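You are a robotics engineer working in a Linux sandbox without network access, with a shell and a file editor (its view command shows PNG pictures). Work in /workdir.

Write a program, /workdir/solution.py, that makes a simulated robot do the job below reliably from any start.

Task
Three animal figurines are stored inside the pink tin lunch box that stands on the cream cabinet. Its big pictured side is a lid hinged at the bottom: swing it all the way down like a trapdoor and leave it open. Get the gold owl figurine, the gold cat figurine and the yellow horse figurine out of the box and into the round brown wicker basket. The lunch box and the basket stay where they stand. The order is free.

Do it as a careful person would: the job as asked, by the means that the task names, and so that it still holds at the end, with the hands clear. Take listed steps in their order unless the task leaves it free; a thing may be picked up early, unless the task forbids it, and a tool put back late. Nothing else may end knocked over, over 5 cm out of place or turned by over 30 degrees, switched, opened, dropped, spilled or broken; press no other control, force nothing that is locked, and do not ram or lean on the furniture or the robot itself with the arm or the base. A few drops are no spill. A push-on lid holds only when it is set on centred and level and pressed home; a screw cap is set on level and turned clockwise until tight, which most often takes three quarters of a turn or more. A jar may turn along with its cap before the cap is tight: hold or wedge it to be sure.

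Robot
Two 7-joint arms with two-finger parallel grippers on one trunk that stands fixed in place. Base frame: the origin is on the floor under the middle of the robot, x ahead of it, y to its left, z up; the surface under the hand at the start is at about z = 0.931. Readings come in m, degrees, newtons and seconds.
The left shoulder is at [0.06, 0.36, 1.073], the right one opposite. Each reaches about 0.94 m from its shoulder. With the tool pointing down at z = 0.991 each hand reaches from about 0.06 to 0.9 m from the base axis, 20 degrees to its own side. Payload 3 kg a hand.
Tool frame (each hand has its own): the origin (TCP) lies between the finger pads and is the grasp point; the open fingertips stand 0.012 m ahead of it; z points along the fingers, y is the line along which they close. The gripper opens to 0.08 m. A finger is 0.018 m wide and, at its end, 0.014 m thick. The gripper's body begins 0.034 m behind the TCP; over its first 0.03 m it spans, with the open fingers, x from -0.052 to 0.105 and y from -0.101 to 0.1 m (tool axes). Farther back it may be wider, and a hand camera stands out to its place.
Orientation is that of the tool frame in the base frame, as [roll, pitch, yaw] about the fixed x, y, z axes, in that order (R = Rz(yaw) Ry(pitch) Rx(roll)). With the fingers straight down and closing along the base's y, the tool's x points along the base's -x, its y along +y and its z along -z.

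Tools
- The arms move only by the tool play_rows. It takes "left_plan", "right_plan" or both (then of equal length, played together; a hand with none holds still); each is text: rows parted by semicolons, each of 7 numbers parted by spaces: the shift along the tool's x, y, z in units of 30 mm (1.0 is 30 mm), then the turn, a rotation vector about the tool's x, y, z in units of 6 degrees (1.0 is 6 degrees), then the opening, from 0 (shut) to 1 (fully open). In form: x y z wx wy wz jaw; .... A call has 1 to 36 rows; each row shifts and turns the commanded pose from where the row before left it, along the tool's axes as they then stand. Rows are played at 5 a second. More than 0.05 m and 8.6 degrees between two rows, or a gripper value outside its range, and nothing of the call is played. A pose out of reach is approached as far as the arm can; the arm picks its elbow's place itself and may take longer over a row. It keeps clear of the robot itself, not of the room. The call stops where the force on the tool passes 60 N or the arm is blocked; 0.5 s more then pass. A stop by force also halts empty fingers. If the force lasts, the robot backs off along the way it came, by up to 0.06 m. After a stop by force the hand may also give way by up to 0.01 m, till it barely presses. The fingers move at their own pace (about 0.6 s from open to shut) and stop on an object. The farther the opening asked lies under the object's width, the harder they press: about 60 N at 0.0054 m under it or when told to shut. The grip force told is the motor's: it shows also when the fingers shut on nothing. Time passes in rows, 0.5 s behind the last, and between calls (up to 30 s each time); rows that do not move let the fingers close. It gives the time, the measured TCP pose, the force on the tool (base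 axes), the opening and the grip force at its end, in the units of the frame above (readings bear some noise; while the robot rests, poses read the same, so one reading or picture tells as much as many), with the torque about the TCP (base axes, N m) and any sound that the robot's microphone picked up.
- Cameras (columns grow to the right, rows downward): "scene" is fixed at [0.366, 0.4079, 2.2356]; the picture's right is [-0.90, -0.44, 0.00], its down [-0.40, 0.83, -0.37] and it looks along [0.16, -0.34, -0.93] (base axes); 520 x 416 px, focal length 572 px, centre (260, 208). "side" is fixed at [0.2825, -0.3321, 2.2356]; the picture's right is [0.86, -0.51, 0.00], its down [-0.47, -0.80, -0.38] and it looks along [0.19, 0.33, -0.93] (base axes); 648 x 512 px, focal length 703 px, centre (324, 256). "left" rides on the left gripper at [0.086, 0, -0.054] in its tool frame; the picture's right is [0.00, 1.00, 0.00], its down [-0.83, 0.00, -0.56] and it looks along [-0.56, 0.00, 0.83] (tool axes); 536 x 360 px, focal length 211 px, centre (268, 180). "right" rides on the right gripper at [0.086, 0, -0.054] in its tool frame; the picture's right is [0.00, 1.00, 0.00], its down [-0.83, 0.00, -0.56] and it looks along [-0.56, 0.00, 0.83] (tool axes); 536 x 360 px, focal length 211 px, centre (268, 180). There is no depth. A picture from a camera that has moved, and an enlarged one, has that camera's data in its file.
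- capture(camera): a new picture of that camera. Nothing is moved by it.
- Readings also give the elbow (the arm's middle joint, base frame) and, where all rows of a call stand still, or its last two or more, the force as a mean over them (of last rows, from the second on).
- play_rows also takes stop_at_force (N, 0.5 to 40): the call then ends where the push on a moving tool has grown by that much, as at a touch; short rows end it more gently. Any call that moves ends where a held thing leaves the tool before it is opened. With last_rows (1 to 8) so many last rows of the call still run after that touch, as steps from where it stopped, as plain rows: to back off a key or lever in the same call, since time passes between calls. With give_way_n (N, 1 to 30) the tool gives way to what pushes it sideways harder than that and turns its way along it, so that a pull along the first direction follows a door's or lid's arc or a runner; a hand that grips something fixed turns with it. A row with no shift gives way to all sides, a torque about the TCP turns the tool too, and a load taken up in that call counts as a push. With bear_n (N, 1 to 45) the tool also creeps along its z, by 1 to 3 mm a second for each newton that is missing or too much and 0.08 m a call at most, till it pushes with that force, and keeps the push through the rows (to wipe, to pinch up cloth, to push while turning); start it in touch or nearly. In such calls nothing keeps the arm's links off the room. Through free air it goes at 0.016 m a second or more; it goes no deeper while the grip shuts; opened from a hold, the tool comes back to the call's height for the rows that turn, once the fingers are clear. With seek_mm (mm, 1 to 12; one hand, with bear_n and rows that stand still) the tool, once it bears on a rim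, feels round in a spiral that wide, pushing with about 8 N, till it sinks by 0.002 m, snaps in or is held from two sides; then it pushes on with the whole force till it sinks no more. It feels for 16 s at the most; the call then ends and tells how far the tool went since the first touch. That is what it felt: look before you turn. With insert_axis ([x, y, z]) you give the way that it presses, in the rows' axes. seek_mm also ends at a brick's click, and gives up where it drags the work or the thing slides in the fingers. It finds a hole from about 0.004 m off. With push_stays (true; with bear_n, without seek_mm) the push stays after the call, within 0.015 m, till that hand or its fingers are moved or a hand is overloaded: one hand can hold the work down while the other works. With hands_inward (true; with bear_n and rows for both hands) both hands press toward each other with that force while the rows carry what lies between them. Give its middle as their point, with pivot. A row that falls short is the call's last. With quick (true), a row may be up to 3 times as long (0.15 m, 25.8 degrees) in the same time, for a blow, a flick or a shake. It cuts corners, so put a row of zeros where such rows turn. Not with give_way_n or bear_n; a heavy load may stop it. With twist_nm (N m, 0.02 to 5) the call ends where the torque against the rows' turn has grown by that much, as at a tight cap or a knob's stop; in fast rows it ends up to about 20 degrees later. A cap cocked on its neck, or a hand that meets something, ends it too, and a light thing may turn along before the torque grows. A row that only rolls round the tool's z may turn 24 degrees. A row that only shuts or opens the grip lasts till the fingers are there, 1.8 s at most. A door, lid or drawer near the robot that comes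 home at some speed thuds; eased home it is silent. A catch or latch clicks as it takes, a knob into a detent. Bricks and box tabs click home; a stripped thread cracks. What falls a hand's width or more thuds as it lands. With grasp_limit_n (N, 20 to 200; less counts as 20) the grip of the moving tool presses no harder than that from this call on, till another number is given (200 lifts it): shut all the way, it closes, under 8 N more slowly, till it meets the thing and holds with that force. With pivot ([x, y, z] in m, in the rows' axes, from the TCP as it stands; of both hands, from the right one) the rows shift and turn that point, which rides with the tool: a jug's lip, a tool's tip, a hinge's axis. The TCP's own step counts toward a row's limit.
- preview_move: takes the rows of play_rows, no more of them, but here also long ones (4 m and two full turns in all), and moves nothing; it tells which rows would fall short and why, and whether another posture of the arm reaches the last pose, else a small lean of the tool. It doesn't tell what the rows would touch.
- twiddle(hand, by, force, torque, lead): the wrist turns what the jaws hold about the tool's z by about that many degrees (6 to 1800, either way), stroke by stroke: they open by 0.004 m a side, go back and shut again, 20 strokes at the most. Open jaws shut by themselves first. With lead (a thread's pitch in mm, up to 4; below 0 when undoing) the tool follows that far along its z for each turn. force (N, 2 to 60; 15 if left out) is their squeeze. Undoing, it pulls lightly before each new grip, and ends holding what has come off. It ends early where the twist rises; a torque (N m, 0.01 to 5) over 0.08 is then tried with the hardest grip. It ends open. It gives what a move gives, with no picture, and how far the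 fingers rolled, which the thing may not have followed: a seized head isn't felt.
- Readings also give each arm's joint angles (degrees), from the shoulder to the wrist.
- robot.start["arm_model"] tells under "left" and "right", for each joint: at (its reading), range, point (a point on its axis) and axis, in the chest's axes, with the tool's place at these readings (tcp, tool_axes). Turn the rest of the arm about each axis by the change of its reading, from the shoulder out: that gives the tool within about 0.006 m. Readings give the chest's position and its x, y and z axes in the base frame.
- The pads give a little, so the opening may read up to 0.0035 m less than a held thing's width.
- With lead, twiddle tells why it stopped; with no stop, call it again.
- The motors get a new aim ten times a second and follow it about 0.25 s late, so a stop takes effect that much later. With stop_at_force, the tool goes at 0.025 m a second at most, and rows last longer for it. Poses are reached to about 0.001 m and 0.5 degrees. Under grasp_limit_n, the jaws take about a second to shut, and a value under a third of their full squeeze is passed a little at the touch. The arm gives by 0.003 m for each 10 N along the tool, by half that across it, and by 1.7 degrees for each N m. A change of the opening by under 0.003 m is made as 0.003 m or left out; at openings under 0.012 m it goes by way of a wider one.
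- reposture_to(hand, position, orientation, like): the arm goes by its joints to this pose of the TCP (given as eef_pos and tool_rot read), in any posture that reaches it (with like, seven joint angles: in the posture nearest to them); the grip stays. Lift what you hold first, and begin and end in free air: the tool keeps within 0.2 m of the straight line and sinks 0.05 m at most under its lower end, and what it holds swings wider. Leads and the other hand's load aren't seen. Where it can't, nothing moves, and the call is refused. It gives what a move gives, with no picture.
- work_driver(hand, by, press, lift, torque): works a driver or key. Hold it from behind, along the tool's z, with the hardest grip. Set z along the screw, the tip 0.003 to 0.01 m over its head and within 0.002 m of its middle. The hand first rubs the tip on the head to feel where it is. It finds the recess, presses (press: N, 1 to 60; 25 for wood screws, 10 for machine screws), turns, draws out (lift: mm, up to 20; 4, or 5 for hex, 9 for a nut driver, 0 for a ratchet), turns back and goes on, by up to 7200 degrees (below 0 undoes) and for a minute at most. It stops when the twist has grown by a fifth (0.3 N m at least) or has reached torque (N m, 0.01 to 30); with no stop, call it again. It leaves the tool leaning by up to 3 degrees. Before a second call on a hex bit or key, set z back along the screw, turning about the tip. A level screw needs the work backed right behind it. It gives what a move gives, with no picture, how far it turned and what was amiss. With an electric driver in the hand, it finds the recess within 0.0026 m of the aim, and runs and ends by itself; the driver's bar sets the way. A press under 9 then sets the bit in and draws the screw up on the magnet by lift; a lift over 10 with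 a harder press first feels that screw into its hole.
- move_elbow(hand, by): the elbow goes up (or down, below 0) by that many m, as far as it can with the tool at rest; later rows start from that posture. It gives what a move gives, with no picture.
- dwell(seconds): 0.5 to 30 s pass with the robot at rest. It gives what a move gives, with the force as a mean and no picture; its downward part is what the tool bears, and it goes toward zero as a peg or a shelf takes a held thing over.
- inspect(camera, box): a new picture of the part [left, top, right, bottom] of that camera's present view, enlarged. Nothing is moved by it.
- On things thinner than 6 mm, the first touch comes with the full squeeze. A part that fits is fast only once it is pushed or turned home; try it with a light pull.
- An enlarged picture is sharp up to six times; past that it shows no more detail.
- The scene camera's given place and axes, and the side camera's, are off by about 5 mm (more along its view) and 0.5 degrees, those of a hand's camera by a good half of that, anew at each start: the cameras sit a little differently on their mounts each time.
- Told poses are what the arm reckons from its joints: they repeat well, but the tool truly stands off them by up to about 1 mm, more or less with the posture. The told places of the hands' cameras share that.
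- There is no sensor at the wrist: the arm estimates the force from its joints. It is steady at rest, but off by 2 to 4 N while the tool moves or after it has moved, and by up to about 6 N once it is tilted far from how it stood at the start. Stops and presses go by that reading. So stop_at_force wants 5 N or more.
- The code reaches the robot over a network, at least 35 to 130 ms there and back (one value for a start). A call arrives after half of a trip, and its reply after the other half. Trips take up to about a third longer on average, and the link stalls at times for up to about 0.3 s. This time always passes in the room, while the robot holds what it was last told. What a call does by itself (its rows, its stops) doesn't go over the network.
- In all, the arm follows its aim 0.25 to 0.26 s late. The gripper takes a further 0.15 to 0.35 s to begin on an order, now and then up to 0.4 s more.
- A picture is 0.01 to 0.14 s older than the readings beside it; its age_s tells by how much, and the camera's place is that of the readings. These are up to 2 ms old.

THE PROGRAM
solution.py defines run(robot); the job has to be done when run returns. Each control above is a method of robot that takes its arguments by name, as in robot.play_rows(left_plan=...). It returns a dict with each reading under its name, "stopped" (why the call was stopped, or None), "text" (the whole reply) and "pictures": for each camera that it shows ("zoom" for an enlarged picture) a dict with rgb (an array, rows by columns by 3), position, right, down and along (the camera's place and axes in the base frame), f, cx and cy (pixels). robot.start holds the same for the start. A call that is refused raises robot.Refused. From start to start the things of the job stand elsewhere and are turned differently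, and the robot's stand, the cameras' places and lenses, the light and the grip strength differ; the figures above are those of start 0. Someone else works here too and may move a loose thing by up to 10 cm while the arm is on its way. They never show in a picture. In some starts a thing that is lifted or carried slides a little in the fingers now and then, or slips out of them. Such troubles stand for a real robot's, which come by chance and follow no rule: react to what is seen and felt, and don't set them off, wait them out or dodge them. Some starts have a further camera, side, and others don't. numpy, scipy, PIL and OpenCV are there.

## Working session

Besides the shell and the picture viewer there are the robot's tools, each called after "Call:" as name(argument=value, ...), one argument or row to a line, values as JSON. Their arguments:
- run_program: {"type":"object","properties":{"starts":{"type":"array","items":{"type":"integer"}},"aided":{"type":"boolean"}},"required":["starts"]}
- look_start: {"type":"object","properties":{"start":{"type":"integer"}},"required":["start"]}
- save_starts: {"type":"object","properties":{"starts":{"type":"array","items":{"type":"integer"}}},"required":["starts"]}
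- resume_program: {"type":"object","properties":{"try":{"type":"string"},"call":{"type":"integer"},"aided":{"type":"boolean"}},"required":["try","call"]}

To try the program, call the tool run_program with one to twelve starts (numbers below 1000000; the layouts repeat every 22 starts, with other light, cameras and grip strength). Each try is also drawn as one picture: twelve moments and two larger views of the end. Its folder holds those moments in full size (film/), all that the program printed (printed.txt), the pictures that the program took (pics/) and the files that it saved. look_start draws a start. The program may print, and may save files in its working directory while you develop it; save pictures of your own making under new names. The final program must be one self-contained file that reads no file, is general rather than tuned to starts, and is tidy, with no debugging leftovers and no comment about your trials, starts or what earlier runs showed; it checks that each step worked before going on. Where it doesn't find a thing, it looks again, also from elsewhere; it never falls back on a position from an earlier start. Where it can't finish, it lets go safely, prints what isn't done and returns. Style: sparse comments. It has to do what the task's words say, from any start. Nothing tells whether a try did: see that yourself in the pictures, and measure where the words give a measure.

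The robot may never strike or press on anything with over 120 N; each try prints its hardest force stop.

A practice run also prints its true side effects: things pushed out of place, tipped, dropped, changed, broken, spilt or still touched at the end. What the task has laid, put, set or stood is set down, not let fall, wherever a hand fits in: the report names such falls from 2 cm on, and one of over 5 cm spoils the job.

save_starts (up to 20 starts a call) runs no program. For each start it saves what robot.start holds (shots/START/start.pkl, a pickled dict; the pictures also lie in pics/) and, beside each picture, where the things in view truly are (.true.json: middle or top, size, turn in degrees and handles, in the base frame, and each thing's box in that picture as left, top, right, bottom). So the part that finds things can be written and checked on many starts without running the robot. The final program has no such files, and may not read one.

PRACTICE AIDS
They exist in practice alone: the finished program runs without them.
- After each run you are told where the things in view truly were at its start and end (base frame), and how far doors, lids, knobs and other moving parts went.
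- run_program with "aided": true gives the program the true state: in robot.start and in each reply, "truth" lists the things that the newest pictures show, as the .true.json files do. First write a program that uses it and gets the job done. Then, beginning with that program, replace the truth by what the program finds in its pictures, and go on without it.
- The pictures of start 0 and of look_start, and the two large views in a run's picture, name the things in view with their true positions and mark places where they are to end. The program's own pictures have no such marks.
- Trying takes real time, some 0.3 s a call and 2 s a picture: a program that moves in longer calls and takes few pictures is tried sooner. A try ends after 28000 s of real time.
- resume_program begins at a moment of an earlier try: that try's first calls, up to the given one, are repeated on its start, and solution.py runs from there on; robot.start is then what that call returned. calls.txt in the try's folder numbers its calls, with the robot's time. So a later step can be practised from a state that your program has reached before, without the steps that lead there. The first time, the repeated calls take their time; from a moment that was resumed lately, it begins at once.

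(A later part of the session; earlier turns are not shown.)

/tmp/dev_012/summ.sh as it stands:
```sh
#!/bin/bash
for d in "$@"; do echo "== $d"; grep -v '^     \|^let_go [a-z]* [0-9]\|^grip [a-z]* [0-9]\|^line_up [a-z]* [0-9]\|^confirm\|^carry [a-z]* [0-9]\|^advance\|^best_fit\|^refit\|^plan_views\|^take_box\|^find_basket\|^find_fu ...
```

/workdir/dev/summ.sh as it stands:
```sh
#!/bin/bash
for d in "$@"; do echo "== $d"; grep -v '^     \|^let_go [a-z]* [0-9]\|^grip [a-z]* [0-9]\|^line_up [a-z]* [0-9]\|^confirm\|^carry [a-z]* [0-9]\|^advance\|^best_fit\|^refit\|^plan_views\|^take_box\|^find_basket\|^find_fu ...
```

Call:
run_program(
  starts=[71,72,73,74,75,76,77,78,79,80,81,82],
  aided=true,
)

```text
start 71: the program ran to its end; ended at 318 s after 219 calls; force stops 0; side effects: none; picture: runs/017_start71/film.png
truly, at the start (base frame, m): lunch box lid middle [0.537, 0.092, 1.018], turned to 7.0 degrees (shut 0.0, open 90.0); owl figurine middle [0.575, 0.154, 0.975], turned -94.0 degrees; wicker basket middle [0.602, -0.223, 0.978], turned 134.0 degrees; horse figurine middle [0.578, 0.089, 0.971], turned -94.0 degrees; cat figurine middle [0.567, 0.024, 0.978], turned -94.0 degrees; compact disc case middle [0.553, 0.522, 1.291], turned -92.0 degrees; compact disc case middle [0.553, 0.522, 1.281], turned -96.0 degrees; compact disc case middle [0.553, 0.522, 1.302], turned -96.0 degrees; paperback book middle [0.525, 0.447, 1.063], turned -4.0 degrees; lunch box middle [0.591, 0.088, 1.03], turned -94.0 degrees; paperback book middle [0.532, 0.469, 1.063], turned -4.0 degrees; paperback book middle [0.532, 0.493, 1.063], turned -4.0 degrees; paperback book middle [0.528, 0.516, 1.063], turned -4.0 degrees; paperback book middle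 [0.533, 0.541, 1.063], turned -4.0 degrees
truly, at the end (base frame, m): lunch box lid middle [0.47, 0.096, 0.937], turned to 88.2 degrees (shut 0.0, open 90.0); owl figurine middle [0.627, -0.201, 0.977], turned -91.0 degrees; wicker basket middle [0.602, -0.223, 0.978], turned 134.0 degrees; horse figurine middle [0.611, -0.252, 0.973], turned -92.0 degrees; cat figurine middle [0.571, -0.213, 0.98], turned -93.0 degrees; compact disc case middle [0.553, 0.522, 1.281], turned -96.0 degrees; compact disc case middle [0.553, 0.522, 1.291], turned -92.0 degrees; paperback book middle [0.525, 0.447, 1.063], turned -4.0 degrees; compact disc case middle [0.553, 0.522, 1.302], turned -96.0 degrees; paperback book middle [0.532, 0.469, 1.063], turned -4.0 degrees; paperback book middle [0.532, 0.493, 1.063], turned -4.0 degrees; paperback book middle [0.528, 0.516, 1.063], turned -4.0 degrees; paperback book middle [0.533, 0.541, 1.063], turned -4.0 degrees; paperback book middle [0.533, 0.564, 1.063], turned -4.0 degrees; paperback book middle [0.538, 0.589, 1.063], turned -4.0 degrees; paperback book middle [0.541, 0.612, 1.063], turned -4.0 degrees
truly, parts that move: lunch box lid turns from 0 (shut) to 90 (open) degrees: 7 at the start, 7 to 88.2 on the way, 88.2 at the end
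events: [] cpu 51

start 72: the program ran to its end; ended at 477 s after 310 calls; force stops 0; side effects: none; picture: runs/017_start72/film.png
truly, at the start (base frame, m): lunch box lid middle [0.592, 0.112, 1.015], turned to 7.0 degrees (shut 0.0, open 90.0); owl figurine middle [0.631, 0.175, 0.97], turned -94.0 degrees; wicker basket middle [0.491, -0.219, 0.975], turned 17.0 degrees; horse figurine middle [0.635, 0.109, 0.966], turned -94.0 degrees; cat figurine middle [0.623, 0.045, 0.973], turned -94.0 degrees; compact disc case middle [0.617, 0.541, 1.309], turned -97.0 degrees; compact disc case middle [0.617, 0.541, 1.298], turned -95.0 degrees; compact disc case middle [0.617, 0.541, 1.287], turned -91.0 degrees; compact disc case middle [0.617, 0.541, 1.276], turned -95.0 degrees; paperback book middle [0.591, 0.466, 1.057], turned -4.0 degrees; lunch box middle [0.648, 0.108, 1.028], turned -94.0 degrees; paperback book middle [0.597, 0.488, 1.057], turned -4.0 degrees; paperback book middle [0.597, 0.512, 1.057], turned -4.0 degrees; paperback book middle [0.593, 0.535, 1.057], turned -4.0 degrees; paperback book middle [0.598, 0.56, 1.057], turned -4.0 degrees
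truly, at the end (base frame, m): lunch box lid middle [0.512, 0.113, 0.932], turned to 88.2 degrees (shut 0.0, open 90.0); owl figurine middle [0.462, -0.214, 0.944], turned 2.0 degrees; wicker basket middle [0.488, -0.22, 0.975], turned 18.0 degrees; horse figurine middle [0.5, -0.192, 0.968], turned -94.0 degrees; cat figurine middle [0.503, -0.248, 0.975], turned -115.0 degrees; paperback book middle [0.591, 0.466, 1.057], turned -4.0 degrees; compact disc case middle [0.617, 0.541, 1.276], turned -95.0 degrees; compact disc case middle [0.617, 0.541, 1.287], turned -91.0 degrees; compact disc case middle [0.617, 0.541, 1.298], turned -95.0 degrees; compact disc case middle [0.617, 0.541, 1.309], turned -97.0 degrees; paperback book middle [0.597, 0.488, 1.057], turned -4.0 degrees; paperback book middle [0.597, 0.512, 1.057], turned -4.0 degrees; paperback book middle [0.593, 0.535, 1.057], turned -4.0 degrees; paperback book middle [0.598, 0.56, 1.057], turned -4.0 degrees; paperback book middle [0.597, 0.583, 1.057], turned -4.0 degrees; paperback book middle [0.601, 0.608, 1.057], turned -4.0 degrees
truly, parts that move: lunch box lid turns from 0 (shut) to 90 (open) degrees: 7 at the start, 7 to 88.4 on the way, 88.2 at the end
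events: ['#222 carry owl: stopped in row 2 (left hand): the held thing left the tool; the comman'] cpu 129

start 73: the program ran to its end; ended at 381 s after 257 calls; force stops 0; side effects: none; picture: runs/017_start73/film.png
truly, at the start (base frame, m): lunch box lid middle [0.835, 0.092, 1.012], turned to 7.0 degrees (shut 0.0, open 90.0); owl figurine middle [0.874, 0.154, 0.965], turned -94.0 degrees; wicker basket middle [0.81, -0.243, 0.97], turned 4.0 degrees; horse figurine middle [0.877, 0.089, 0.962], turned -94.0 degrees; cat figurine middle [0.864, 0.025, 0.968], turned -94.0 degrees; compact disc case middle [0.648, 0.537, 1.283], turned -91.0 degrees; compact disc case middle [0.648, 0.537, 1.273], turned -96.0 degrees; paperback book middle [0.621, 0.461, 1.052], turned -4.0 degrees; paperback book middle [0.627, 0.484, 1.052], turned -4.0 degrees
truly, at the end (base frame, m): lunch box lid middle [0.761, 0.097, 0.929], turned to 88.2 degrees (shut 0.0, open 90.0); owl figurine middle [0.802, -0.211, 0.967], turned -75.0 degrees; wicker basket middle [0.807, -0.245, 0.97], turned 5.0 degrees; horse figurine middle [0.833, -0.246, 0.963], turned -95.0 degrees; cat figurine middle [0.787, -0.275, 0.97], turned -94.0 degrees; paperback book middle [0.621, 0.461, 1.052], turned -4.0 degrees; compact disc case middle [0.648, 0.537, 1.273], turned -96.0 degrees; compact disc case middle [0.648, 0.537, 1.283], turned -91.0 degrees; paperback book middle [0.627, 0.484, 1.052], turned -4.0 degrees; paperback book middle [0.627, 0.507, 1.052], turned -4.0 degrees; paperback book middle [0.623, 0.531, 1.052], turned -4.0 degrees; paperback book middle [0.628, 0.556, 1.052], turned -4.0 degrees; paperback book middle [0.628, 0.579, 1.052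], turned -4.0 degrees
truly, parts that move: lunch box lid turns from 0 (shut) to 90 (open) degrees: 7 at the start, 7 to 88.2 on the way, 88.2 at the end
events: [] cpu 69

start 74: the program ran to its end; ended at 377 s after 262 calls; force stops 0; side effects: none; picture: runs/017_start74/film.png
truly, at the start (base frame, m): lunch box lid middle [0.706, 0.277, 1.018], turned to 7.0 degrees (shut 0.0, open 90.0); owl figurine middle [0.735, 0.344, 0.972], turned -86.0 degrees; wicker basket middle [0.849, -0.07, 0.975], turned -46.0 degrees; horse figurine middle [0.748, 0.28, 0.968], turned -86.0 degrees; cat figurine middle [0.745, 0.214, 0.975], turned -86.0 degrees; paperback book middle [0.492, 0.55, 1.057], turned 4.0 degrees; paperback book middle [0.495, 0.574, 1.057], turned 4.0 degrees; paperback book middle [0.492, 0.597, 1.057], turned 4.0 degrees; paperback book middle [0.485, 0.619, 1.057], turned 4.0 degrees; paperback book middle [0.486, 0.645, 1.057], turned 4.0 degrees; paperback book middle [0.483, 0.668, 1.057], turned 4.0 degrees; paperback book middle [0.483, 0.693, 1.057], turned 4.0 degrees
truly, at the end (base frame, m): lunch box lid middle [0.631, 0.27, 0.935], turned to 88.2 degrees (shut 0.0, open 90.0); owl figurine middle [0.851, -0.036, 0.973], turned -83.0 degrees; wicker basket middle [0.845, -0.069, 0.975], turned -48.0 degrees; horse figurine middle [0.806, -0.07, 0.97], turned -85.0 degrees; cat figurine middle [0.853, -0.099, 0.977], turned -104.0 degrees; paperback book middle [0.492, 0.55, 1.057], turned 4.0 degrees; paperback book middle [0.495, 0.574, 1.057], turned 4.0 degrees; paperback book middle [0.492, 0.597, 1.057], turned 4.0 degrees; paperback book middle [0.485, 0.619, 1.057], turned 4.0 degrees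; paperback book middle [0.486, 0.645, 1.057], turned 4.0 degrees; paperback book middle [0.483, 0.668, 1.057], turned 4.0 degrees; paperback book middle [0.483, 0.693, 1.057], turned 4.0 degrees; paperback book middle [0.483, 0.716, 1.057], turned 4.0 degrees
truly, parts that move: lunch box lid turns from 0 (shut) to 90 (open) degrees: 7 at the start, 7 to 88.2 on the way, 88.2 at the end
events: [] cpu 58

start 75: the program ran to its end; ended at 749 s after 463 calls; force stops 0; side effects: none; picture: runs/017_start75/film.png
truly, at the start (base frame, m): lunch box lid middle [0.713, 0.106, 1.017], turned to 7.0 degrees (shut 0.0, open 90.0); owl figurine middle [0.749, 0.169, 0.973], turned -92.0 degrees; wicker basket middle [0.691, -0.188, 0.978], turned 18.0 degrees; horse figurine middle [0.754, 0.104, 0.97], turned -92.0 degrees; cat figurine middle [0.746, 0.04, 0.977], turned -92.0 degrees; paperback book middle [0.571, 0.464, 1.062], turned -2.0 degrees; paperback book middle [0.576, 0.487, 1.062], turned -2.0 degrees; paperback book middle [0.576, 0.51, 1.062], turned -2.0 degrees; paperback book middle [0.571, 0.533, 1.062], turned -2.0 degrees; paperback book middle [0.575, 0.558, 1.062], turned -2.0 degrees
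truly, at the end (base frame, m): lunch box lid middle [0.639, 0.108, 0.935], turned to 88.2 degrees (shut 0.0, open 90.0); owl figurine middle [0.722, -0.158, 0.979], turned -164.0 degrees; wicker basket middle [0.69, -0.187, 0.978], turned 18.0 degrees; horse figurine middle [0.696, -0.207, 0.944], turned 116.0 degrees; cat figurine middle [0.67, -0.159, 0.979], turned -103.0 degrees; paperback book middle [0.571, 0.464, 1.062], turned -2.0 degrees; paperback book middle [0.576, 0.487, 1.062], turned -2.0 degrees; paperback book middle [0.576, 0.51, 1.062], turned -2.0 degrees; paperback book middle [0.571, 0.533, 1.062], turned -2.0 degrees; paperback book middle [0.575, 0.558, 1.062], turned -2.0 degrees; paperback book middle [0.574, 0.581, 1.062], turned -2.0 degrees; paperback book middle [0.577, 0.606, 1.062], turned -2.0 degrees; paperback book middle [0.58, 0.629, 1.062], turned -2.0 degrees
truly, parts that move: lunch box lid turns from 0 (shut) to 90 (open) degrees: 7 at the start, 7 to 88.2 on the way, 88.2 at the end
events: ['#71 carry horse: stopped in row 7 (left hand): the held thing left the tool; the comman', '#129 carry horse: stopped in row 5 (right hand): the held thing left the tool; the comma', '#227 carry cat: something is in the way where the figurine should stand', '#336 carry owl: something is in the way where the figurine should stand', '#384 carry owl: something is in the way where the figurine should stand'] cpu 203

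start 76: the program ran to its end; ended at 378 s after 232 calls; force stops 0; side effects: none; picture: runs/017_start76/film.png
truly, at the start (base frame, m): lunch box lid middle [0.575, 0.214, 1.02], turned to 7.0 degrees (shut 0.0, open 90.0); owl figurine middle [0.605, 0.281, 0.977], turned -88.0 degrees; wicker basket middle [0.846, -0.091, 0.983], turned -146.0 degrees; horse figurine middle [0.615, 0.216, 0.974], turned -88.0 degrees; cat figurine middle [0.612, 0.151, 0.981], turned -88.0 degrees; paperback book middle [0.522, 0.565, 1.064], turned 2.0 degrees; lunch box middle [0.628, 0.216, 1.032], turned -88.0 degrees; paperback book middle [0.526, 0.589, 1.064], turned 2.0 degrees; paperback book middle [0.523, 0.612, 1.064], turned 2.0 degrees
truly, at the end (base frame, m): lunch box lid middle [0.504, 0.211, 0.94], turned to 88.2 degrees (shut 0.0, open 90.0); owl figurine middle [0.856, -0.062, 0.98], turned -87.0 degrees; wicker basket middle [0.843, -0.091, 0.983], turned -148.0 degrees; horse figurine middle [0.806, -0.09, 0.976], turned -87.0 degrees; cat figurine middle [0.858, -0.117, 0.983], turned -89.0 degrees; paperback book middle [0.522, 0.565, 1.064], turned 2.0 degrees; paperback book middle [0.526, 0.589, 1.064], turned 2.0 degrees; compact disc case middle [0.54, 0.643, 1.294], turned -85.0 degrees; compact disc case middle [0.54, 0.643, 1.304], turned -89.0 degrees; paperback book middle [0.523, 0.612, 1.064], turned 2.0 degrees; compact disc case middle [0.54, 0.643, 1.314], turned -91.0 degrees; paperback book middle [0.517, 0.635, 1.064], turned 2.0 degrees; paperback book middle [0.519, 0.66, 1.064], turned 2.0 degrees; paperback book middle [0.516, 0.683, 1.064], turned 2.0 degrees; paperback book middle [0.518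, 0.708, 1.064], turned 2.0 degrees; paperback book middle [0.518, 0.731, 1.064], turned 2.0 degrees
truly, parts that move: lunch box lid turns from 0 (shut) to 90 (open) degrees: 7 at the start, 7 to 88.2 on the way, 88.2 at the end
events: [] cpu 94

start 77: the program ran to its end; ended at 294 s after 213 calls; force stops 0; side effects: none; picture: runs/017_start77/film.png
truly, at the start (base frame, m): lunch box lid middle [0.839, 0.191, 1.015], turned to 7.0 degrees (shut 0.0, open 90.0); owl figurine middle [0.876, 0.255, 0.969], turned -92.0 degrees; wicker basket middle [0.775, -0.11, 0.972], turned -139.0 degrees; horse figurine middle [0.882, 0.19, 0.965], turned -92.0 degrees; cat figurine middle [0.872, 0.125, 0.972], turned -92.0 degrees; paperback book middle [0.591, 0.551, 1.056], turned -2.0 degrees; paperback book middle [0.597, 0.574, 1.056], turned -2.0 degrees; paperback book middle [0.596, 0.598, 1.056], turned -2.0 degrees; paperback book middle [0.591, 0.621, 1.056], turned -2.0 degrees; paperback book middle [0.595, 0.646, 1.056], turned -2.0 degrees; paperback book middle [0.594, 0.669, 1.056], turned -2.0 degrees; paperback book middle [0.597, 0.694, 1.056], turned -2.0 degrees; paperback book middle [0.6, 0.717, 1.056], turned -2.0 degrees
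truly, at the end (base frame, m): lunch box lid middle [0.765, 0.193, 0.932], turned to 88.2 degrees (shut 0.0, open 90.0); owl figurine middle [0.783, -0.148, 0.971], turned -49.0 degrees; wicker basket middle [0.775, -0.114, 0.972], turned -137.0 degrees; horse figurine middle [0.784, -0.082, 0.967], turned -111.0 degrees; cat figurine middle [0.74, -0.113, 0.974], turned -89.0 degrees; paperback book middle [0.591, 0.551, 1.056], turned -2.0 degrees; paperback book middle [0.597, 0.574, 1.056], turned -2.0 degrees; paperback book middle [0.596, 0.598, 1.056], turned -2.0 degrees; paperback book middle [0.591, 0.621, 1.056], turned -2.0 degrees; paperback book middle [0.595, 0.646, 1.056], turned -2.0 degrees; paperback book middle [0.594, 0.669, 1.056], turned -2.0 degrees
truly, parts that move: lunch box lid turns from 0 (shut) to 90 (open) degrees: 7 at the start, 7 to 88.2 on the way, 88.2 at the end
events: [] cpu 45

start 78: the program ran to its end; ended at 353 s after 233 calls; force stops 0; side effects: none; picture: runs/017_start78/film.png
truly, at the start (base frame, m): lunch box lid middle [0.762, 0.084, 1.022], turned to 7.0 degrees (shut 0.0, open 90.0); owl figurine middle [0.801, 0.146, 0.976], turned -94.0 degrees; wicker basket middle [0.855, -0.146, 0.982], turned -13.0 degrees; horse figurine middle [0.805, 0.081, 0.972], turned -94.0 degrees; cat figurine middle [0.793, 0.017, 0.979], turned -94.0 degrees; paperback book middle [0.595, 0.482, 1.063], turned -4.0 degrees; paperback book middle [0.601, 0.505, 1.063], turned -4.0 degrees; paperback book middle [0.601, 0.528, 1.063], turned -4.0 degrees; paperback book middle [0.596, 0.551, 1.063], turned -4.0 degrees
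truly, at the end (base frame, m): lunch box lid middle [0.687, 0.088, 0.939], turned to 88.2 degrees (shut 0.0, open 90.0); owl figurine middle [0.865, -0.127, 0.978], turned -14.0 degrees; wicker basket middle [0.851, -0.148, 0.982], turned -12.0 degrees; horse figurine middle [0.813, -0.148, 0.974], turned -93.0 degrees; cat figurine middle [0.863, -0.176, 0.981], turned -72.0 degrees; paperback book middle [0.595, 0.482, 1.063], turned -4.0 degrees; paperback book middle [0.601, 0.505, 1.063], turned -4.0 degrees; paperback book middle [0.601, 0.528, 1.063], turned -4.0 degrees; paperback book middle [0.596, 0.551, 1.063], turned -4.0 degrees; paperback book middle [0.601, 0.576, 1.063], turned -4.0 degrees; paperback book middle [0.601, 0.599, 1.063], turned -4.0 degrees; paperback book middle [0.605, 0.624, 1.063], turned -4.0 degrees; paperback book middle [0.608, 0.647, 1.063], turned -4.0 degrees
truly, parts that move: lunch box lid turns from 0 (shut) to 90 (open) degrees: 7 at the start, 7 to 88.2 on the way, 88.2 at the end
events: [] cpu 71

start 79: the program ran to its end; ended at 542 s after 361 calls; force stops 0; side effects: none; picture: runs/017_start79/film.png
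truly, at the start (base frame, m): lunch box lid middle [0.664, 0.254, 1.024], turned to 7.0 degrees (shut 0.0, open 90.0); owl figurine middle [0.691, 0.322, 0.979], turned -84.0 degrees; wicker basket middle [0.614, -0.055, 0.982], turned 62.0 degrees; horse figurine middle [0.706, 0.258, 0.976], turned -84.0 degrees; cat figurine middle [0.707, 0.193, 0.983], turned -84.0 degrees; compact disc case middle [0.481, 0.666, 1.305], turned -85.0 degrees; compact disc case middle [0.481, 0.666, 1.295], turned -81.0 degrees; compact disc case middle [0.481, 0.666, 1.285], turned -85.0 degrees; paperback book middle [0.468, 0.587, 1.065], turned 6.0 degrees; paperback book middle [0.47, 0.61, 1.065], turned 6.0 degrees; paperback book middle [0.466, 0.633, 1.065], turned 6.0 degrees; paperback book middle [0.458, 0.656, 1.065], turned 6.0 degrees; paperback book middle [0.459, 0.681, 1.065], turned 6.0 degrees
truly, at the end (base frame, m): lunch box lid middle [0.591, 0.243, 0.942], turned to 88.2 degrees (shut 0.0, open 90.0); owl figurine middle [0.63, -0.066, 0.981], turned -61.0 degrees; wicker basket middle [0.606, -0.055, 0.982], turned 65.0 degrees; horse figurine middle [0.591, -0.053, 0.977], turned 23.0 degrees; cat figurine middle [0.625, -0.025, 0.981], turned 137.0 degrees; paperback book middle [0.468, 0.587, 1.065], turned 6.0 degrees; paperback book middle [0.47, 0.61, 1.065], turned 6.0 degrees; compact disc case middle [0.481, 0.666, 1.285], turned -85.0 degrees; compact disc case middle [0.481, 0.666, 1.295], turned -81.0 degrees; compact disc case middle [0.481, 0.666, 1.305], turned -85.0 degrees; paperback book middle [0.466, 0.633, 1.065], turned 6.0 degrees; paperback book middle [0.458, 0.656, 1.065], turned 6.0 degrees; paperback book middle [0.459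, 0.681, 1.065], turned 6.0 degrees; paperback book middle [0.454, 0.704, 1.065], turned 6.0 degrees; paperback book middle [0.454, 0.729, 1.065], turned 6.0 degrees; paperback book middle [0.453, 0.752, 1.065], turned 6.0 degrees
truly, parts that move: lunch box lid turns from 0 (shut) to 90 (open) degrees: 7 at the start, 7 to 88.2 on the way, 88.2 at the end
events: ['#82 carry horse: stopped in row 6 (left hand): the held thing left the tool; the comman', '#137 carry cat: stopped in row 5 (right hand): the held thing left the tool; the comma', "#181 grip cat: the cat wasn't gripped", '#224 advance owl: no clear way for the arm', '#224 advance owl: no clear way for the arm', "#295 line_up cat: the cat isn't where it was", 'refused'] cpu 123

start 80: the program ran to its end; ended at 319 s after 227 calls; force stops 0; side effects: none; picture: runs/017_start80/film.png
truly, at the start (base frame, m): lunch box lid middle [0.767, 0.081, 1.014], turned to 7.0 degrees (shut 0.0, open 90.0); owl figurine middle [0.808, 0.143, 0.97], turned -95.0 degrees; wicker basket middle [0.583, -0.144, 0.972], turned 159.0 degrees; horse figurine middle [0.81, 0.077, 0.966], turned -95.0 degrees; cat figurine middle [0.798, 0.013, 0.973], turned -95.0 degrees; compact disc case middle [0.635, 0.495, 1.304], turned -98.0 degrees; compact disc case middle [0.635, 0.495, 1.294], turned -97.0 degrees; compact disc case middle [0.635, 0.495, 1.284], turned -92.0 degrees; compact disc case middle [0.635, 0.495, 1.274], turned -97.0 degrees; paperback book middle [0.606, 0.42, 1.056], turned -5.0 degrees; paperback book middle [0.613, 0.443, 1.056], turned -5.0 degrees; paperback book middle [0.614, 0.466, 1.056], turned -5.0 degrees; paperback book middle [0.61, 0.49, 1.056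], turned -5.0 degrees; lunch box middle [0.823, 0.076, 1.027], turned -95.0 degrees; paperback book middle [0.616, 0.514, 1.056], turned -5.0 degrees; paperback book middle [0.616, 0.538, 1.056], turned -5.0 degrees
truly, at the end (base frame, m): lunch box lid middle [0.693, 0.088, 0.931], turned to 88.2 degrees (shut 0.0, open 90.0); owl figurine middle [0.547, -0.157, 0.972], turned -110.0 degrees; wicker basket middle [0.583, -0.145, 0.972], turned 159.0 degrees; horse figurine middle [0.594, -0.118, 0.968], turned -97.0 degrees; cat figurine middle [0.6, -0.174, 0.975], turned -87.0 degrees; compact disc case middle [0.635, 0.495, 1.274], turned -97.0 degrees; compact disc case middle [0.635, 0.495, 1.284], turned -92.0 degrees; compact disc case middle [0.635, 0.495, 1.294], turned -97.0 degrees; compact disc case middle [0.635, 0.495, 1.304], turned -98.0 degrees; paperback book middle [0.606, 0.42, 1.056], turned -5.0 degrees; paperback book middle [0.613, 0.443, 1.056], turned -5.0 degrees; paperback book middle [0.61, 0.49, 1.056], turned -5.0 degrees; paperback book middle [0.614, 0.466, 1.056], turned -5.0 degrees; paperback book middle [0.616, 0.514, 1.056], turned -5.0 degrees; paperback book middle [0.616, 0.538, 1.056], turned -5.0 degrees; paperback book middle [0.621, 0.562, 1.056], turned -5.0 degrees
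truly, parts that move: lunch box lid turns from 0 (shut) to 90 (open) degrees: 7 at the start, 7 to 88.2 on the way, 88.2 at the end
events: [] cpu 50

start 81: the program ran to its end; ended at 311 s after 211 calls; force stops 0; side effects: none; picture: runs/017_start81/film.png
truly, at the start (base frame, m): lunch box lid middle [0.617, 0.129, 1.016], turned to 7.0 degrees (shut 0.0, open 90.0); owl figurine middle [0.651, 0.194, 0.97], turned -90.0 degrees; wicker basket middle [0.547, -0.125, 0.975], turned 159.0 degrees; horse figurine middle [0.66, 0.129, 0.966], turned -90.0 degrees; cat figurine middle [0.652, 0.064, 0.973], turned -90.0 degrees; paperback book middle [0.584, 0.482, 1.053], turned 0.0 degrees; paperback book middle [0.588, 0.505, 1.053], turned 0.0 degrees; paperback book middle [0.587, 0.528, 1.053], turned 0.0 degrees; paperback book middle [0.581, 0.552, 1.053], turned 0.0 degrees; lunch box middle [0.673, 0.129, 1.029], turned -90.0 degrees; paperback book middle [0.584, 0.577, 1.053], turned 0.0 degrees; paperback book middle [0.582, 0.6, 1.053], turned 0.0 degrees
truly, at the end (base frame, m): lunch box lid middle [0.542, 0.13, 0.932], turned to 88.2 degrees (shut 0.0, open 90.0); owl figurine middle [0.543, -0.152, 0.972], turned -89.0 degrees; wicker basket middle [0.548, -0.121, 0.975], turned 157.0 degrees; horse figurine middle [0.573, -0.123, 0.968], turned -89.0 degrees; cat figurine middle [0.539, -0.089, 0.975], turned -97.0 degrees; paperback book middle [0.584, 0.482, 1.053], turned 0.0 degrees; paperback book middle [0.588, 0.505, 1.053], turned 0.0 degrees; paperback book middle [0.587, 0.528, 1.053], turned 0.0 degrees; paperback book middle [0.581, 0.552, 1.053], turned 0.0 degrees; paperback book middle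 [0.584, 0.577, 1.053], turned 0.0 degrees; paperback book middle [0.582, 0.6, 1.053], turned 0.0 degrees; paperback book middle [0.585, 0.625, 1.053], turned 0.0 degrees; paperback book middle [0.586, 0.648, 1.053], turned 0.0 degrees
truly, parts that move: lunch box lid turns from 0 (shut) to 90 (open) degrees: 7 at the start, 7 to 88.2 on the way, 88.2 at the end
events: [] cpu 55

start 82: the program ran to its end; ended at 391 s after 281 calls; force stops 0; side effects: none; picture: runs/017_start82/film.png
truly, at the start (base frame, m): lunch box lid middle [0.652, 0.126, 1.015], turned to 7.0 degrees (shut 0.0, open 90.0); owl figurine middle [0.687, 0.19, 0.971], turned -90.0 degrees; wicker basket middle [0.653, -0.167, 0.974], turned 17.0 degrees; horse figurine middle [0.695, 0.125, 0.967], turned -90.0 degrees; cat figurine middle [0.687, 0.06, 0.974], turned -90.0 degrees; paperback book middle [0.564, 0.479, 1.055], turned 0.0 degrees; paperback book middle [0.569, 0.502, 1.055], turned 0.0 degrees; paperback book middle [0.568, 0.525, 1.055], turned 0.0 degrees; paperback book middle [0.562, 0.549, 1.055], turned 0.0 degrees; paperback book middle [0.565, 0.574, 1.055], turned 0.0 degrees; lunch box middle [0.707, 0.125, 1.028], turned -90.0 degrees; paperback book middle [0.564, 0.597, 1.055], turned 0.0 degrees
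truly, at the end (base frame, m): lunch box lid middle [0.579, 0.126, 0.933], turned to 88.2 degrees (shut 0.0, open 90.0); owl figurine middle [0.657, -0.197, 0.972], turned -99.0 degrees; wicker basket middle [0.653, -0.166, 0.974], turned 17.0 degrees; horse figurine middle [0.617, -0.166, 0.969], turned -83.0 degrees; cat figurine middle [0.675, -0.147, 0.976], turned -89.0 degrees; paperback book middle [0.564, 0.479, 1.055], turned 0.0 degrees; paperback book middle [0.569, 0.502, 1.055], turned 0.0 degrees; paperback book middle [0.568, 0.525, 1.055], turned 0.0 degrees; paperback book middle [0.562, 0.549, 1.055], turned 0.0 degrees; paperback book middle [0.565, 0.574, 1.055], turned 0.0 degrees; paperback book middle [0.564, 0.597, 1.055], turned 0.0 degrees; paperback book middle [0.566, 0.622, 1.055], turned 0.0 degrees; paperback book middle [0.568, 0.645, 1.055], turned 0.0 degrees
truly, parts that move: lunch box lid turns from 0 (shut) to 90 (open) degrees: 7 at the start, 7 to 88.2 on the way, 88.2 at the end
events: ["#76 line_up horse: the horse isn't where it was", '#217 carry owl: stopped in row 5 (right hand): the held thing left the tool; the comma'] cpu 75
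```

```bash
cd /workdir && for s in 75 79; do dev/summ.sh runs/017_start$s | cut -c1-150; done
```

```text
== runs/017_start75
survey  3.4s box err [ 1.3 -0.9 -2.3 -0.3  0.6 -0.1] true [0.723 0.105] basket err [ 0.6 -3.  -2.3 -0.5  2.4] true [0.691, -0.188]
plan_lid  0.3s ((10, -0.075, 1), 'left')
find_figure  1.9s 0.58 cat err [ 3.7 -2.5 -3.7] 11deg
find_figure  7.8s 0.56 horse err [ 3.3 -1.4 -0.1] 6deg
find_figure  5.7s 0.44 owl err [ 5.4  1.  -3.7] 9deg
examine (array([0.744, 0.103, 0.931]), 0.11) 17.0s 1
compare  0.1s 0.57 cat err [ 4.3 -1.7 -3.5] 13deg | prior cat err [ 3.7 -2.5 -3.7] 11deg
compare  0.1s 0.60 horse err [ 3.  -1.5  0.4] 6deg | prior horse err [ 3.3 -1.4 -0.1] 6deg
find_figure  5.5s 0.48 owl err [-2.3  0.9 -1.5] 157deg
examine (array([0.748, 0.104, 0.931]), 0.11) 7.9s 0
plan_transfer  1.0s hand left lean 75 w 0.0110 open 0.0310 fall 0.000 cost 0.1 LID goal [0.583 0.064 1.005]
compare  0.1s 0.67 horse err [ 2.7 -1.   0.6] 5deg | prior horse err [ 3.  -1.5  0.4] 6deg
carry horse TROUBLE stopped in row 7 (left hand): the held thing left the tool; the commanded pose is now the measured one
compare  0.1s 0.53 cat err [ 3.5 -0.4 -3. ] 15deg | prior cat err [ 4.3 -1.7 -3.5] 13deg
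compare  0.1s 0.49 owl err [-2.2  0.7 -1.4] 155deg | prior owl err [-2.3  0.9 -1.5] 157deg
find_figure  5.8s 0.57 horse err [-2.2  0.3  1.9] 2deg
examine (array([0.745, 0.104, 0.931]), 0.11) 8.9s 0
plan_transfer  1.0s hand right lean 65 w 0.0111 open 0.0311 fall 0.000 cost -1.2 LID goal [0.583 0.066 1.001]
compare  0.1s 0.76 horse err [-4.4  0.1  2. ] 2deg | prior horse err [-2.2  0.3  1.9] 2deg
compare  0.1s 0.71 horse err [-2.3  0.2  1.9] 1deg | prior horse err [0.6 0.3 1.6] 2deg
plan_transfer  1.2s hand right lean 1 w 0.0111 open 0.0311 fall 0.000 cost 0.9 BASKET goal [ 0.7   -0.186  0.999]
compare  0.1s 0.65 horse err [-1.  -0.1  1.8] 1deg | prior horse err [0.6 0.3 1.6] 2deg
carry horse TROUBLE stopped in row 5 (right hand): the held thing left the tool; the commanded pose is now the measured one
compare  0.1s 0.68 cat err [ 3.2 -1.6 -3.4] 17deg | prior cat err [ 3.5 -0.4 -3. ] 15deg
compare  0.2s 0.52 owl err [-0.3  0.9 -1.3] 153deg | prior owl err [-2.2  0.7 -1.4] 155deg
find_figure  8.3s 0.76 horse lying? est [0.536 0.153 0.943] up -0.26 true [0.531, 0.158, 0.941] tilt 103
examine (array([0.602, 0.064, 1.094]), 0.19) 9.2s 1
find_figure  7.6s 0.75 horse lying? est [0.535 0.152 0.942] up -0.26 true [0.531, 0.158, 0.941] tilt 103
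examine (array([0.536, 0.153, 0.943]), 0.08) 8.3s 0
plan_transfer  4.2s hand right lean 43 w 0.0417 open 0.0497 fall 0.000 cost 5.8 BASKET goal [ 0.675 -0.17   1.004]
compare  0.1s 0.72 horse lying? est [0.536 0.152 0.942] up -0.25 true [0.531, 0.158, 0.941] tilt 103 | prior horse lying? est [0.535 0.152 0.942] up -
compare  0.1s 0.17 horse lying? est [ 0.674 -0.16   0.975] up -0.96 true [0.691, -0.185, 0.944] tilt 108 | prior horse lying? est [ 0.675 -0.159  0.97
plan_transfer  3.1s hand right lean 50 w 0.0292 open 0.0372 fall 0.000 cost 3.0 LID goal [0.597 0.063 1.005]
compare  0.1s 0.60 cat err [ 3.  -0.8 -2.6] 16deg | prior cat err [ 3.5 -0.4 -3. ] 15deg
compare  0.0s 0.72 cat err [ 3.2 -0.6 -0.4] 8deg | prior cat err [ 2.   0.7 -1.2] 16deg
plan_transfer  2.1s hand right lean 0 w 0.0292 open 0.0492 fall 0.000 cost 0.2 BASKET goal [ 0.718 -0.189  0.998]
compare  0.0s 0.65 cat err [ 1.8 -1.  -0.9] 11deg | prior cat err [ 2.   0.7 -1.2] 16deg
carry cat TROUBLE something is in the way where the figurine should stand
compare  0.1s 0.60 owl err [-0.2  1.  -1.7] 146deg | prior owl err [-2.2  0.7 -1.4] 155deg
find_figure  2.0s 0.89 cat err [ 2.  -0.3 -1.8] 5deg
find_figure  4.6s 0.52 horse lying? est [0.6   0.061 0.971] up 1.00 true [0.691, -0.185, 0.944] tilt 108
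examine (array([0.6  , 0.061, 0.975]), 0.19) 7.3s 2
find_figure  2.0s 0.84 cat err [ 0.8 -0.6 -0.1] 1deg
find_figure  6.5s 0.21 horse lying? est [0.595 0.063 0.972] up 1.00 true [0.691, -0.185, 0.944] tilt 108
examine (array([0.6  , 0.06 , 0.972]), 0.08) 10.7s 0
plan_transfer  2.0s hand right lean 0 w 0.0294 open 0.0494 fall 0.000 cost 0.2 BASKET goal [ 0.672 -0.163  0.998]
compare  0.0s 0.72 cat err [ 2.2 -1.3  0.1] 2deg | prior cat err [ 0.8 -0.6 -0.1] 1deg
compare  0.1s 0.48 cat err [ 1.  -0.8 -0.2] 1deg | prior cat err [ 1.6  0.4 -0.2] 1deg
plan_transfer  3.1s hand left lean 80 w 0.0336 open 0.0396 fall 0.000 cost 3.4 LID goal [0.597 0.063 1.003]
compare  0.1s 0.44 owl err [-3.2  0.3 -1.3] 153deg | prior owl err [-2.2  0.7 -1.4] 155deg
compare  0.0s 0.53 owl err [-2.3 -0.2  0.1] 157deg | prior owl err [-3.3 -0.8  0.1] 155deg
plan_transfer  2.0s hand right lean 10 w 0.0336 open 0.0536 fall 0.000 cost 1.2 BASKET goal [ 0.719 -0.192  1.   ]
compare  0.1s 0.58 owl err [-2.  -1.2  0.3] 154deg | prior owl err [-3.3 -0.8  0.1] 155deg
carry owl TROUBLE something is in the way where the figurine should stand
find_figure  6.4s 0.25 horse lying? est [ 0.392 -0.058  0.961] up 0.52 true [0.699, -0.199, 0.944] tilt 108
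find_figure  4.5s 0.73 owl err [ 0.6 -1.2 -0.1] 9deg
examine (array([0.604, 0.064, 0.974]), 0.19) 12.3s 1
find_figure  6.5s 0.20 horse lying? est [0.534 0.122 0.952] up 0.19 true [0.699, -0.199, 0.944] tilt 108
find_figure  3.0s 0.64 owl err [ 0.3 -0.9  0.5] 9deg
examine (array([0.604, 0.064, 0.973]), 0.08) 11.8s 0
plan_transfer  2.1s hand right lean 0 w 0.0339 open 0.0539 fall 0.000 cost 1.1 BASKET goal [ 0.72  -0.191  0.999]
compare  0.1s 0.63 owl err [ 1.3 -0.3  0.7] 3deg | prior owl err [ 0.3 -0.9  0.5] 9deg
carry owl TROUBLE something is in the way where the figurine should stand
find_figure  6.8s 0.15 horse lying? est [ 0.395 -0.026  0.956] up 0.35 true [0.699, -0.2, 0.944] tilt 108
find_figure  5.0s 0.75 owl err [ 0.7 -0.3  0.2] 2deg
examine (array([0.607, 0.065, 0.974]), 0.19) 12.2s 1
find_figure  7.7s 0.14 horse lying? est [0.53  0.125 0.948] up 0.02 true [0.699, -0.2, 0.944] tilt 108
find_figure  3.0s 0.67 owl err [ 0.5 -0.2  0.3] 9deg
examine (array([0.607, 0.066, 0.974]), 0.08) 13.4s 0
compare  0.1s 0.73 cat err [ 2.3 -1.1  0.3] 1deg | prior cat err [ 2.9 -1.  -0.2] 1deg
find_figure  8.5s 0.71 horse lying? est [ 0.705 -0.197  0.943] up -0.34 true [0.699, -0.2, 0.944] tilt 108
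examine (array([ 0.691, -0.191,  0.926]), 0.09) 11.3s 0
plan_transfer  9.5s hand left lean 30 w 0.0341 open 0.0541 fall 0.016 cost 8.5 BASKET goal [ 0.714 -0.167  1.015]
compare  0.1s 0.78 owl err [-0.1 -0.7  0.4] 4deg | prior owl err [ 0.5 -0.2  0.3] 9deg
compare  0.1s 0.01 owl lying? est [ 0.713 -0.167  0.984] up 1.00 true [0.722, -0.158, 0.979] tilt 12 | prior owl lying? est [ 0.713 -0.167  0.984] up 
compare  0.1s 0.39 cat err [ 3.3 -1.1  0.6] 3deg | prior cat err [ 4.4 -1.   0.3] 1deg
compare  0.1s 0.08 horse lying? est [ 0.704 -0.197  0.943] up -0.32 true [0.696, -0.207, 0.944] tilt 108 | prior horse lying? est [ 0.704 -0.196  0.94
find_figure  8.1s 0.59 horse lying? est [ 0.702 -0.205  0.946] up -0.30 true [0.696, -0.207, 0.944] tilt 108
find_figure  5.4s 0.43 owl lying? est [ 0.722 -0.158  0.971] up 0.98 true [0.722, -0.158, 0.979] tilt 12
examine (array([ 0.69 , -0.187,  0.926]), 0.09) 14.5s 0
== runs/017_start79
survey  6.7s box err [-0.6  0.4  0.6  0.1  0.5 -0.1] true [0.675 0.255] basket err [ 0.4  0.6 -0.4 -0.9  2. ] true [0.614, -0.055]
plan_lid  0.2s ((10, -0.075, 1), 'left')
find_figure  2.0s 0.76 cat err [ 0.5 -0.2  0.3] 1deg
find_figure  5.3s 0.72 horse err [-1.  -0.7  0.8] 0deg
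find_figure  3.8s 0.66 owl err [0.5 0.6 0.1] 1deg
examine (array([0.694, 0.258, 0.94 ]), 0.11) 11.6s 0
plan_transfer  1.0s hand left lean 75 w 0.0110 open 0.0310 fall 0.000 cost 0.7 LID goal [0.537 0.192 1.009]
compare  0.1s 0.76 horse err [-2.5 -0.8  0.9] 0deg | prior horse err [-1.  -0.7  0.8] 0deg
compare  0.1s 0.68 horse err [-4.2 -1.   1.4] 1deg | prior horse err [-2.2 -0.5  1.4] 1deg
plan_transfer  1.2s hand left lean 0 w 0.0110 open 0.0310 fall 0.000 cost 0.4 BASKET goal [ 0.607 -0.083  1.003]
compare  0.1s 0.77 horse err [-2.2 -0.3  1.6] 1deg | prior horse err [-2.2 -0.5  1.4] 1deg
carry horse TROUBLE stopped in row 6 (left hand): the held thing left the tool; the commanded pose is now the measured one
find_figure  6.4s 0.70 horse err [ 0.3 -1.1  0.6] 1deg
examine (array([ 0.615, -0.055,  0.935]), 0.09) 7.3s 0
plan_transfer  4.1s hand right lean 50 w 0.0291 open 0.0371 fall 0.000 cost 3.3 LID goal [0.554 0.195 1.013]
compare  0.1s 0.72 cat err [0.  0.5 0.1] 1deg | prior cat err [ 0.5 -0.2  0.3] 1deg
compare  0.1s 0.66 cat err [-0.9  0.2  0.8] 3deg | prior cat err [0.3 1.2 1.5] 1deg
plan_transfer  2.2s hand right lean 10 w 0.0291 open 0.0491 fall 0.000 cost 0.7 BASKET goal [ 0.629 -0.066  1.006]
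compare  0.1s 0.84 cat err [0.4 0.1 1.4] 2deg | prior cat err [0.3 1.2 1.5] 1deg
carry cat TROUBLE stopped in row 5 (right hand): the held thing left the tool; the commanded pose is now the measured one
compare  0.2s 0.58 owl err [-0.2  1.8 -0.1] 1deg | prior owl err [0.5 0.6 0.1] 1deg
find_figure  4.6s 0.87 cat lying? est [0.672 0.157 0.96 ] up -0.43 true [0.677, 0.148, 0.956] tilt 113
examine (array([0.558, 0.195, 1.096]), 0.19) 6.7s 1
find_figure  4.4s 0.76 cat lying? est [0.673 0.157 0.96 ] up -0.39 true [0.677, 0.148, 0.956] tilt 113
examine (array([0.672, 0.157, 0.96 ]), 0.08) 4.9s 0
plan_transfer  7.7s hand left lean 54 w 0.0455 open 0.0547 fall 0.000 cost 4.4 LID goal [0.552 0.218 0.98 ]
compare  0.1s 0.78 cat lying? est [0.674 0.156 0.96 ] up -0.40 true [0.677, 0.148, 0.956] tilt 113 | prior cat lying? est [0.673 0.157 0.96 ] up -0.39
grip cat TROUBLE the cat wasn't gripped
compare  0.1s 0.63 owl err [-0.3  0.3  0.4] 1deg | prior owl err [0.5 0.6 0.1] 1deg
find_figure  4.5s 0.81 cat lying? est [0.676 0.156 0.961] up -0.38 true [0.679, 0.148, 0.956] tilt 113
examine (array([0.696, 0.258, 0.939]), 0.11) 6.8s 0
plan_transfer  6.6s hand left lean 24 w 0.0284 open 0.0364 fall 0.000 cost 4.9 LID goal [0.56  0.168 0.965]
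compare  0.1s 0.74 cat lying? est [0.677 0.156 0.962] up -0.39 true [0.679, 0.148, 0.956] tilt 113 | prior cat lying? est [0.676 0.156 0.961] up -0.38
compare  0.1s 0.64 cat lying? est [0.562 0.195 0.966] up -0.39 true [0.564, 0.186, 0.96] tilt 112 | prior cat lying? est [0.561 0.194 0.967] up -0.37 
plan_transfer  2.3s hand left lean 50 w 0.0337 open 0.0417 fall 0.000 cost 6.2 LID goal [0.544 0.281 1.011]
plan_transfer  2.3s hand left lean 50 w 0.0337 open 0.0417 fall 0.000 cost 6.2 LID goal [0.544 0.281 1.011]
plan_transfer  2.3s hand left lean 50 w 0.0337 open 0.0417 fall 0.000 cost 6.2 LID goal [0.544 0.281 1.011]
compare  0.1s 0.55 owl err [ 0.4 -0.2 -0.1] 4deg | prior owl err [1.7 0.3 0.4] 2deg
compare  0.1s 0.56 owl err [-1.8 -2.1  0.8] 1deg | prior owl err [ 1.7 -0.4  1.3] 4deg
plan_transfer  2.1s hand left lean 10 w 0.0337 open 0.0537 fall 0.000 cost 0.4 BASKET goal [ 0.632 -0.066  1.003]
compare  0.1s 0.65 owl err [0.6 0.  0.8] 2deg | prior owl err [ 1.7 -0.4  1.3] 4deg
compare  0.1s 0.47 owl err [0.8 0.  1.8] 2deg | prior owl err [2.  0.5 2.2] 3deg
plan_transfer  4.3s hand left lean 26 w 0.0460 open 0.0540 fall 0.000 cost 6.6 BASKET goal [ 0.632 -0.029  1.017]
compare  0.1s 0.81 cat lying? est [0.564 0.196 0.965] up -0.38 true [0.564, 0.187, 0.96] tilt 112 | prior cat lying? est [0.561 0.194 0.967] up -0.37 
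line_up cat TROUBLE the cat isn't where it was
find_figure  4.2s 0.84 cat lying? est [0.562 0.196 0.965] up -0.40 true [0.564, 0.187, 0.96] tilt 112
examine (array([0.561, 0.194, 0.967]), 0.19) 4.5s 1
find_figure  4.1s 0.82 cat lying? est [0.563 0.195 0.965] up -0.41 true [0.564, 0.187, 0.96] tilt 112
examine (array([0.562, 0.196, 0.965]), 0.08) 4.5s 0
plan_transfer  4.4s hand left lean 32 w 0.0464 open 0.0547 fall 0.000 cost 6.5 BASKET goal [ 0.633 -0.029  1.013]
compare  0.1s 0.90 cat lying? est [0.565 0.196 0.965] up -0.38 true [0.564, 0.187, 0.96] tilt 112 | prior cat lying? est [0.563 0.195 0.965] up -0.41 
compare  0.1s 0.19 cat lying? est [ 0.626 -0.024  0.996] up -0.93 true [0.625, -0.025, 0.981] tilt 155 | prior cat lying? est [ 0.625 -0.024  0.996] u
compare  0.1s 0.59 horse err [ 0.7 -1.3  0.7] 1deg | prior horse err [ 1.5 -1.7  0.6] 1deg
compare  0.1s 0.40 owl err [ 0.2 -0.2  1.4] 3deg | prior owl err [2.4 0.5 2.2] 3deg
find_figure  4.4s 0.85 cat lying? est [ 0.629 -0.025  0.99 ] up -0.90 true [0.625, -0.025, 0.981] tilt 155
examine (array([ 0.606, -0.055,  0.935]), 0.09) 5.3s 0
   !! reposture_to was refused: it found no way there; nothing moved
```

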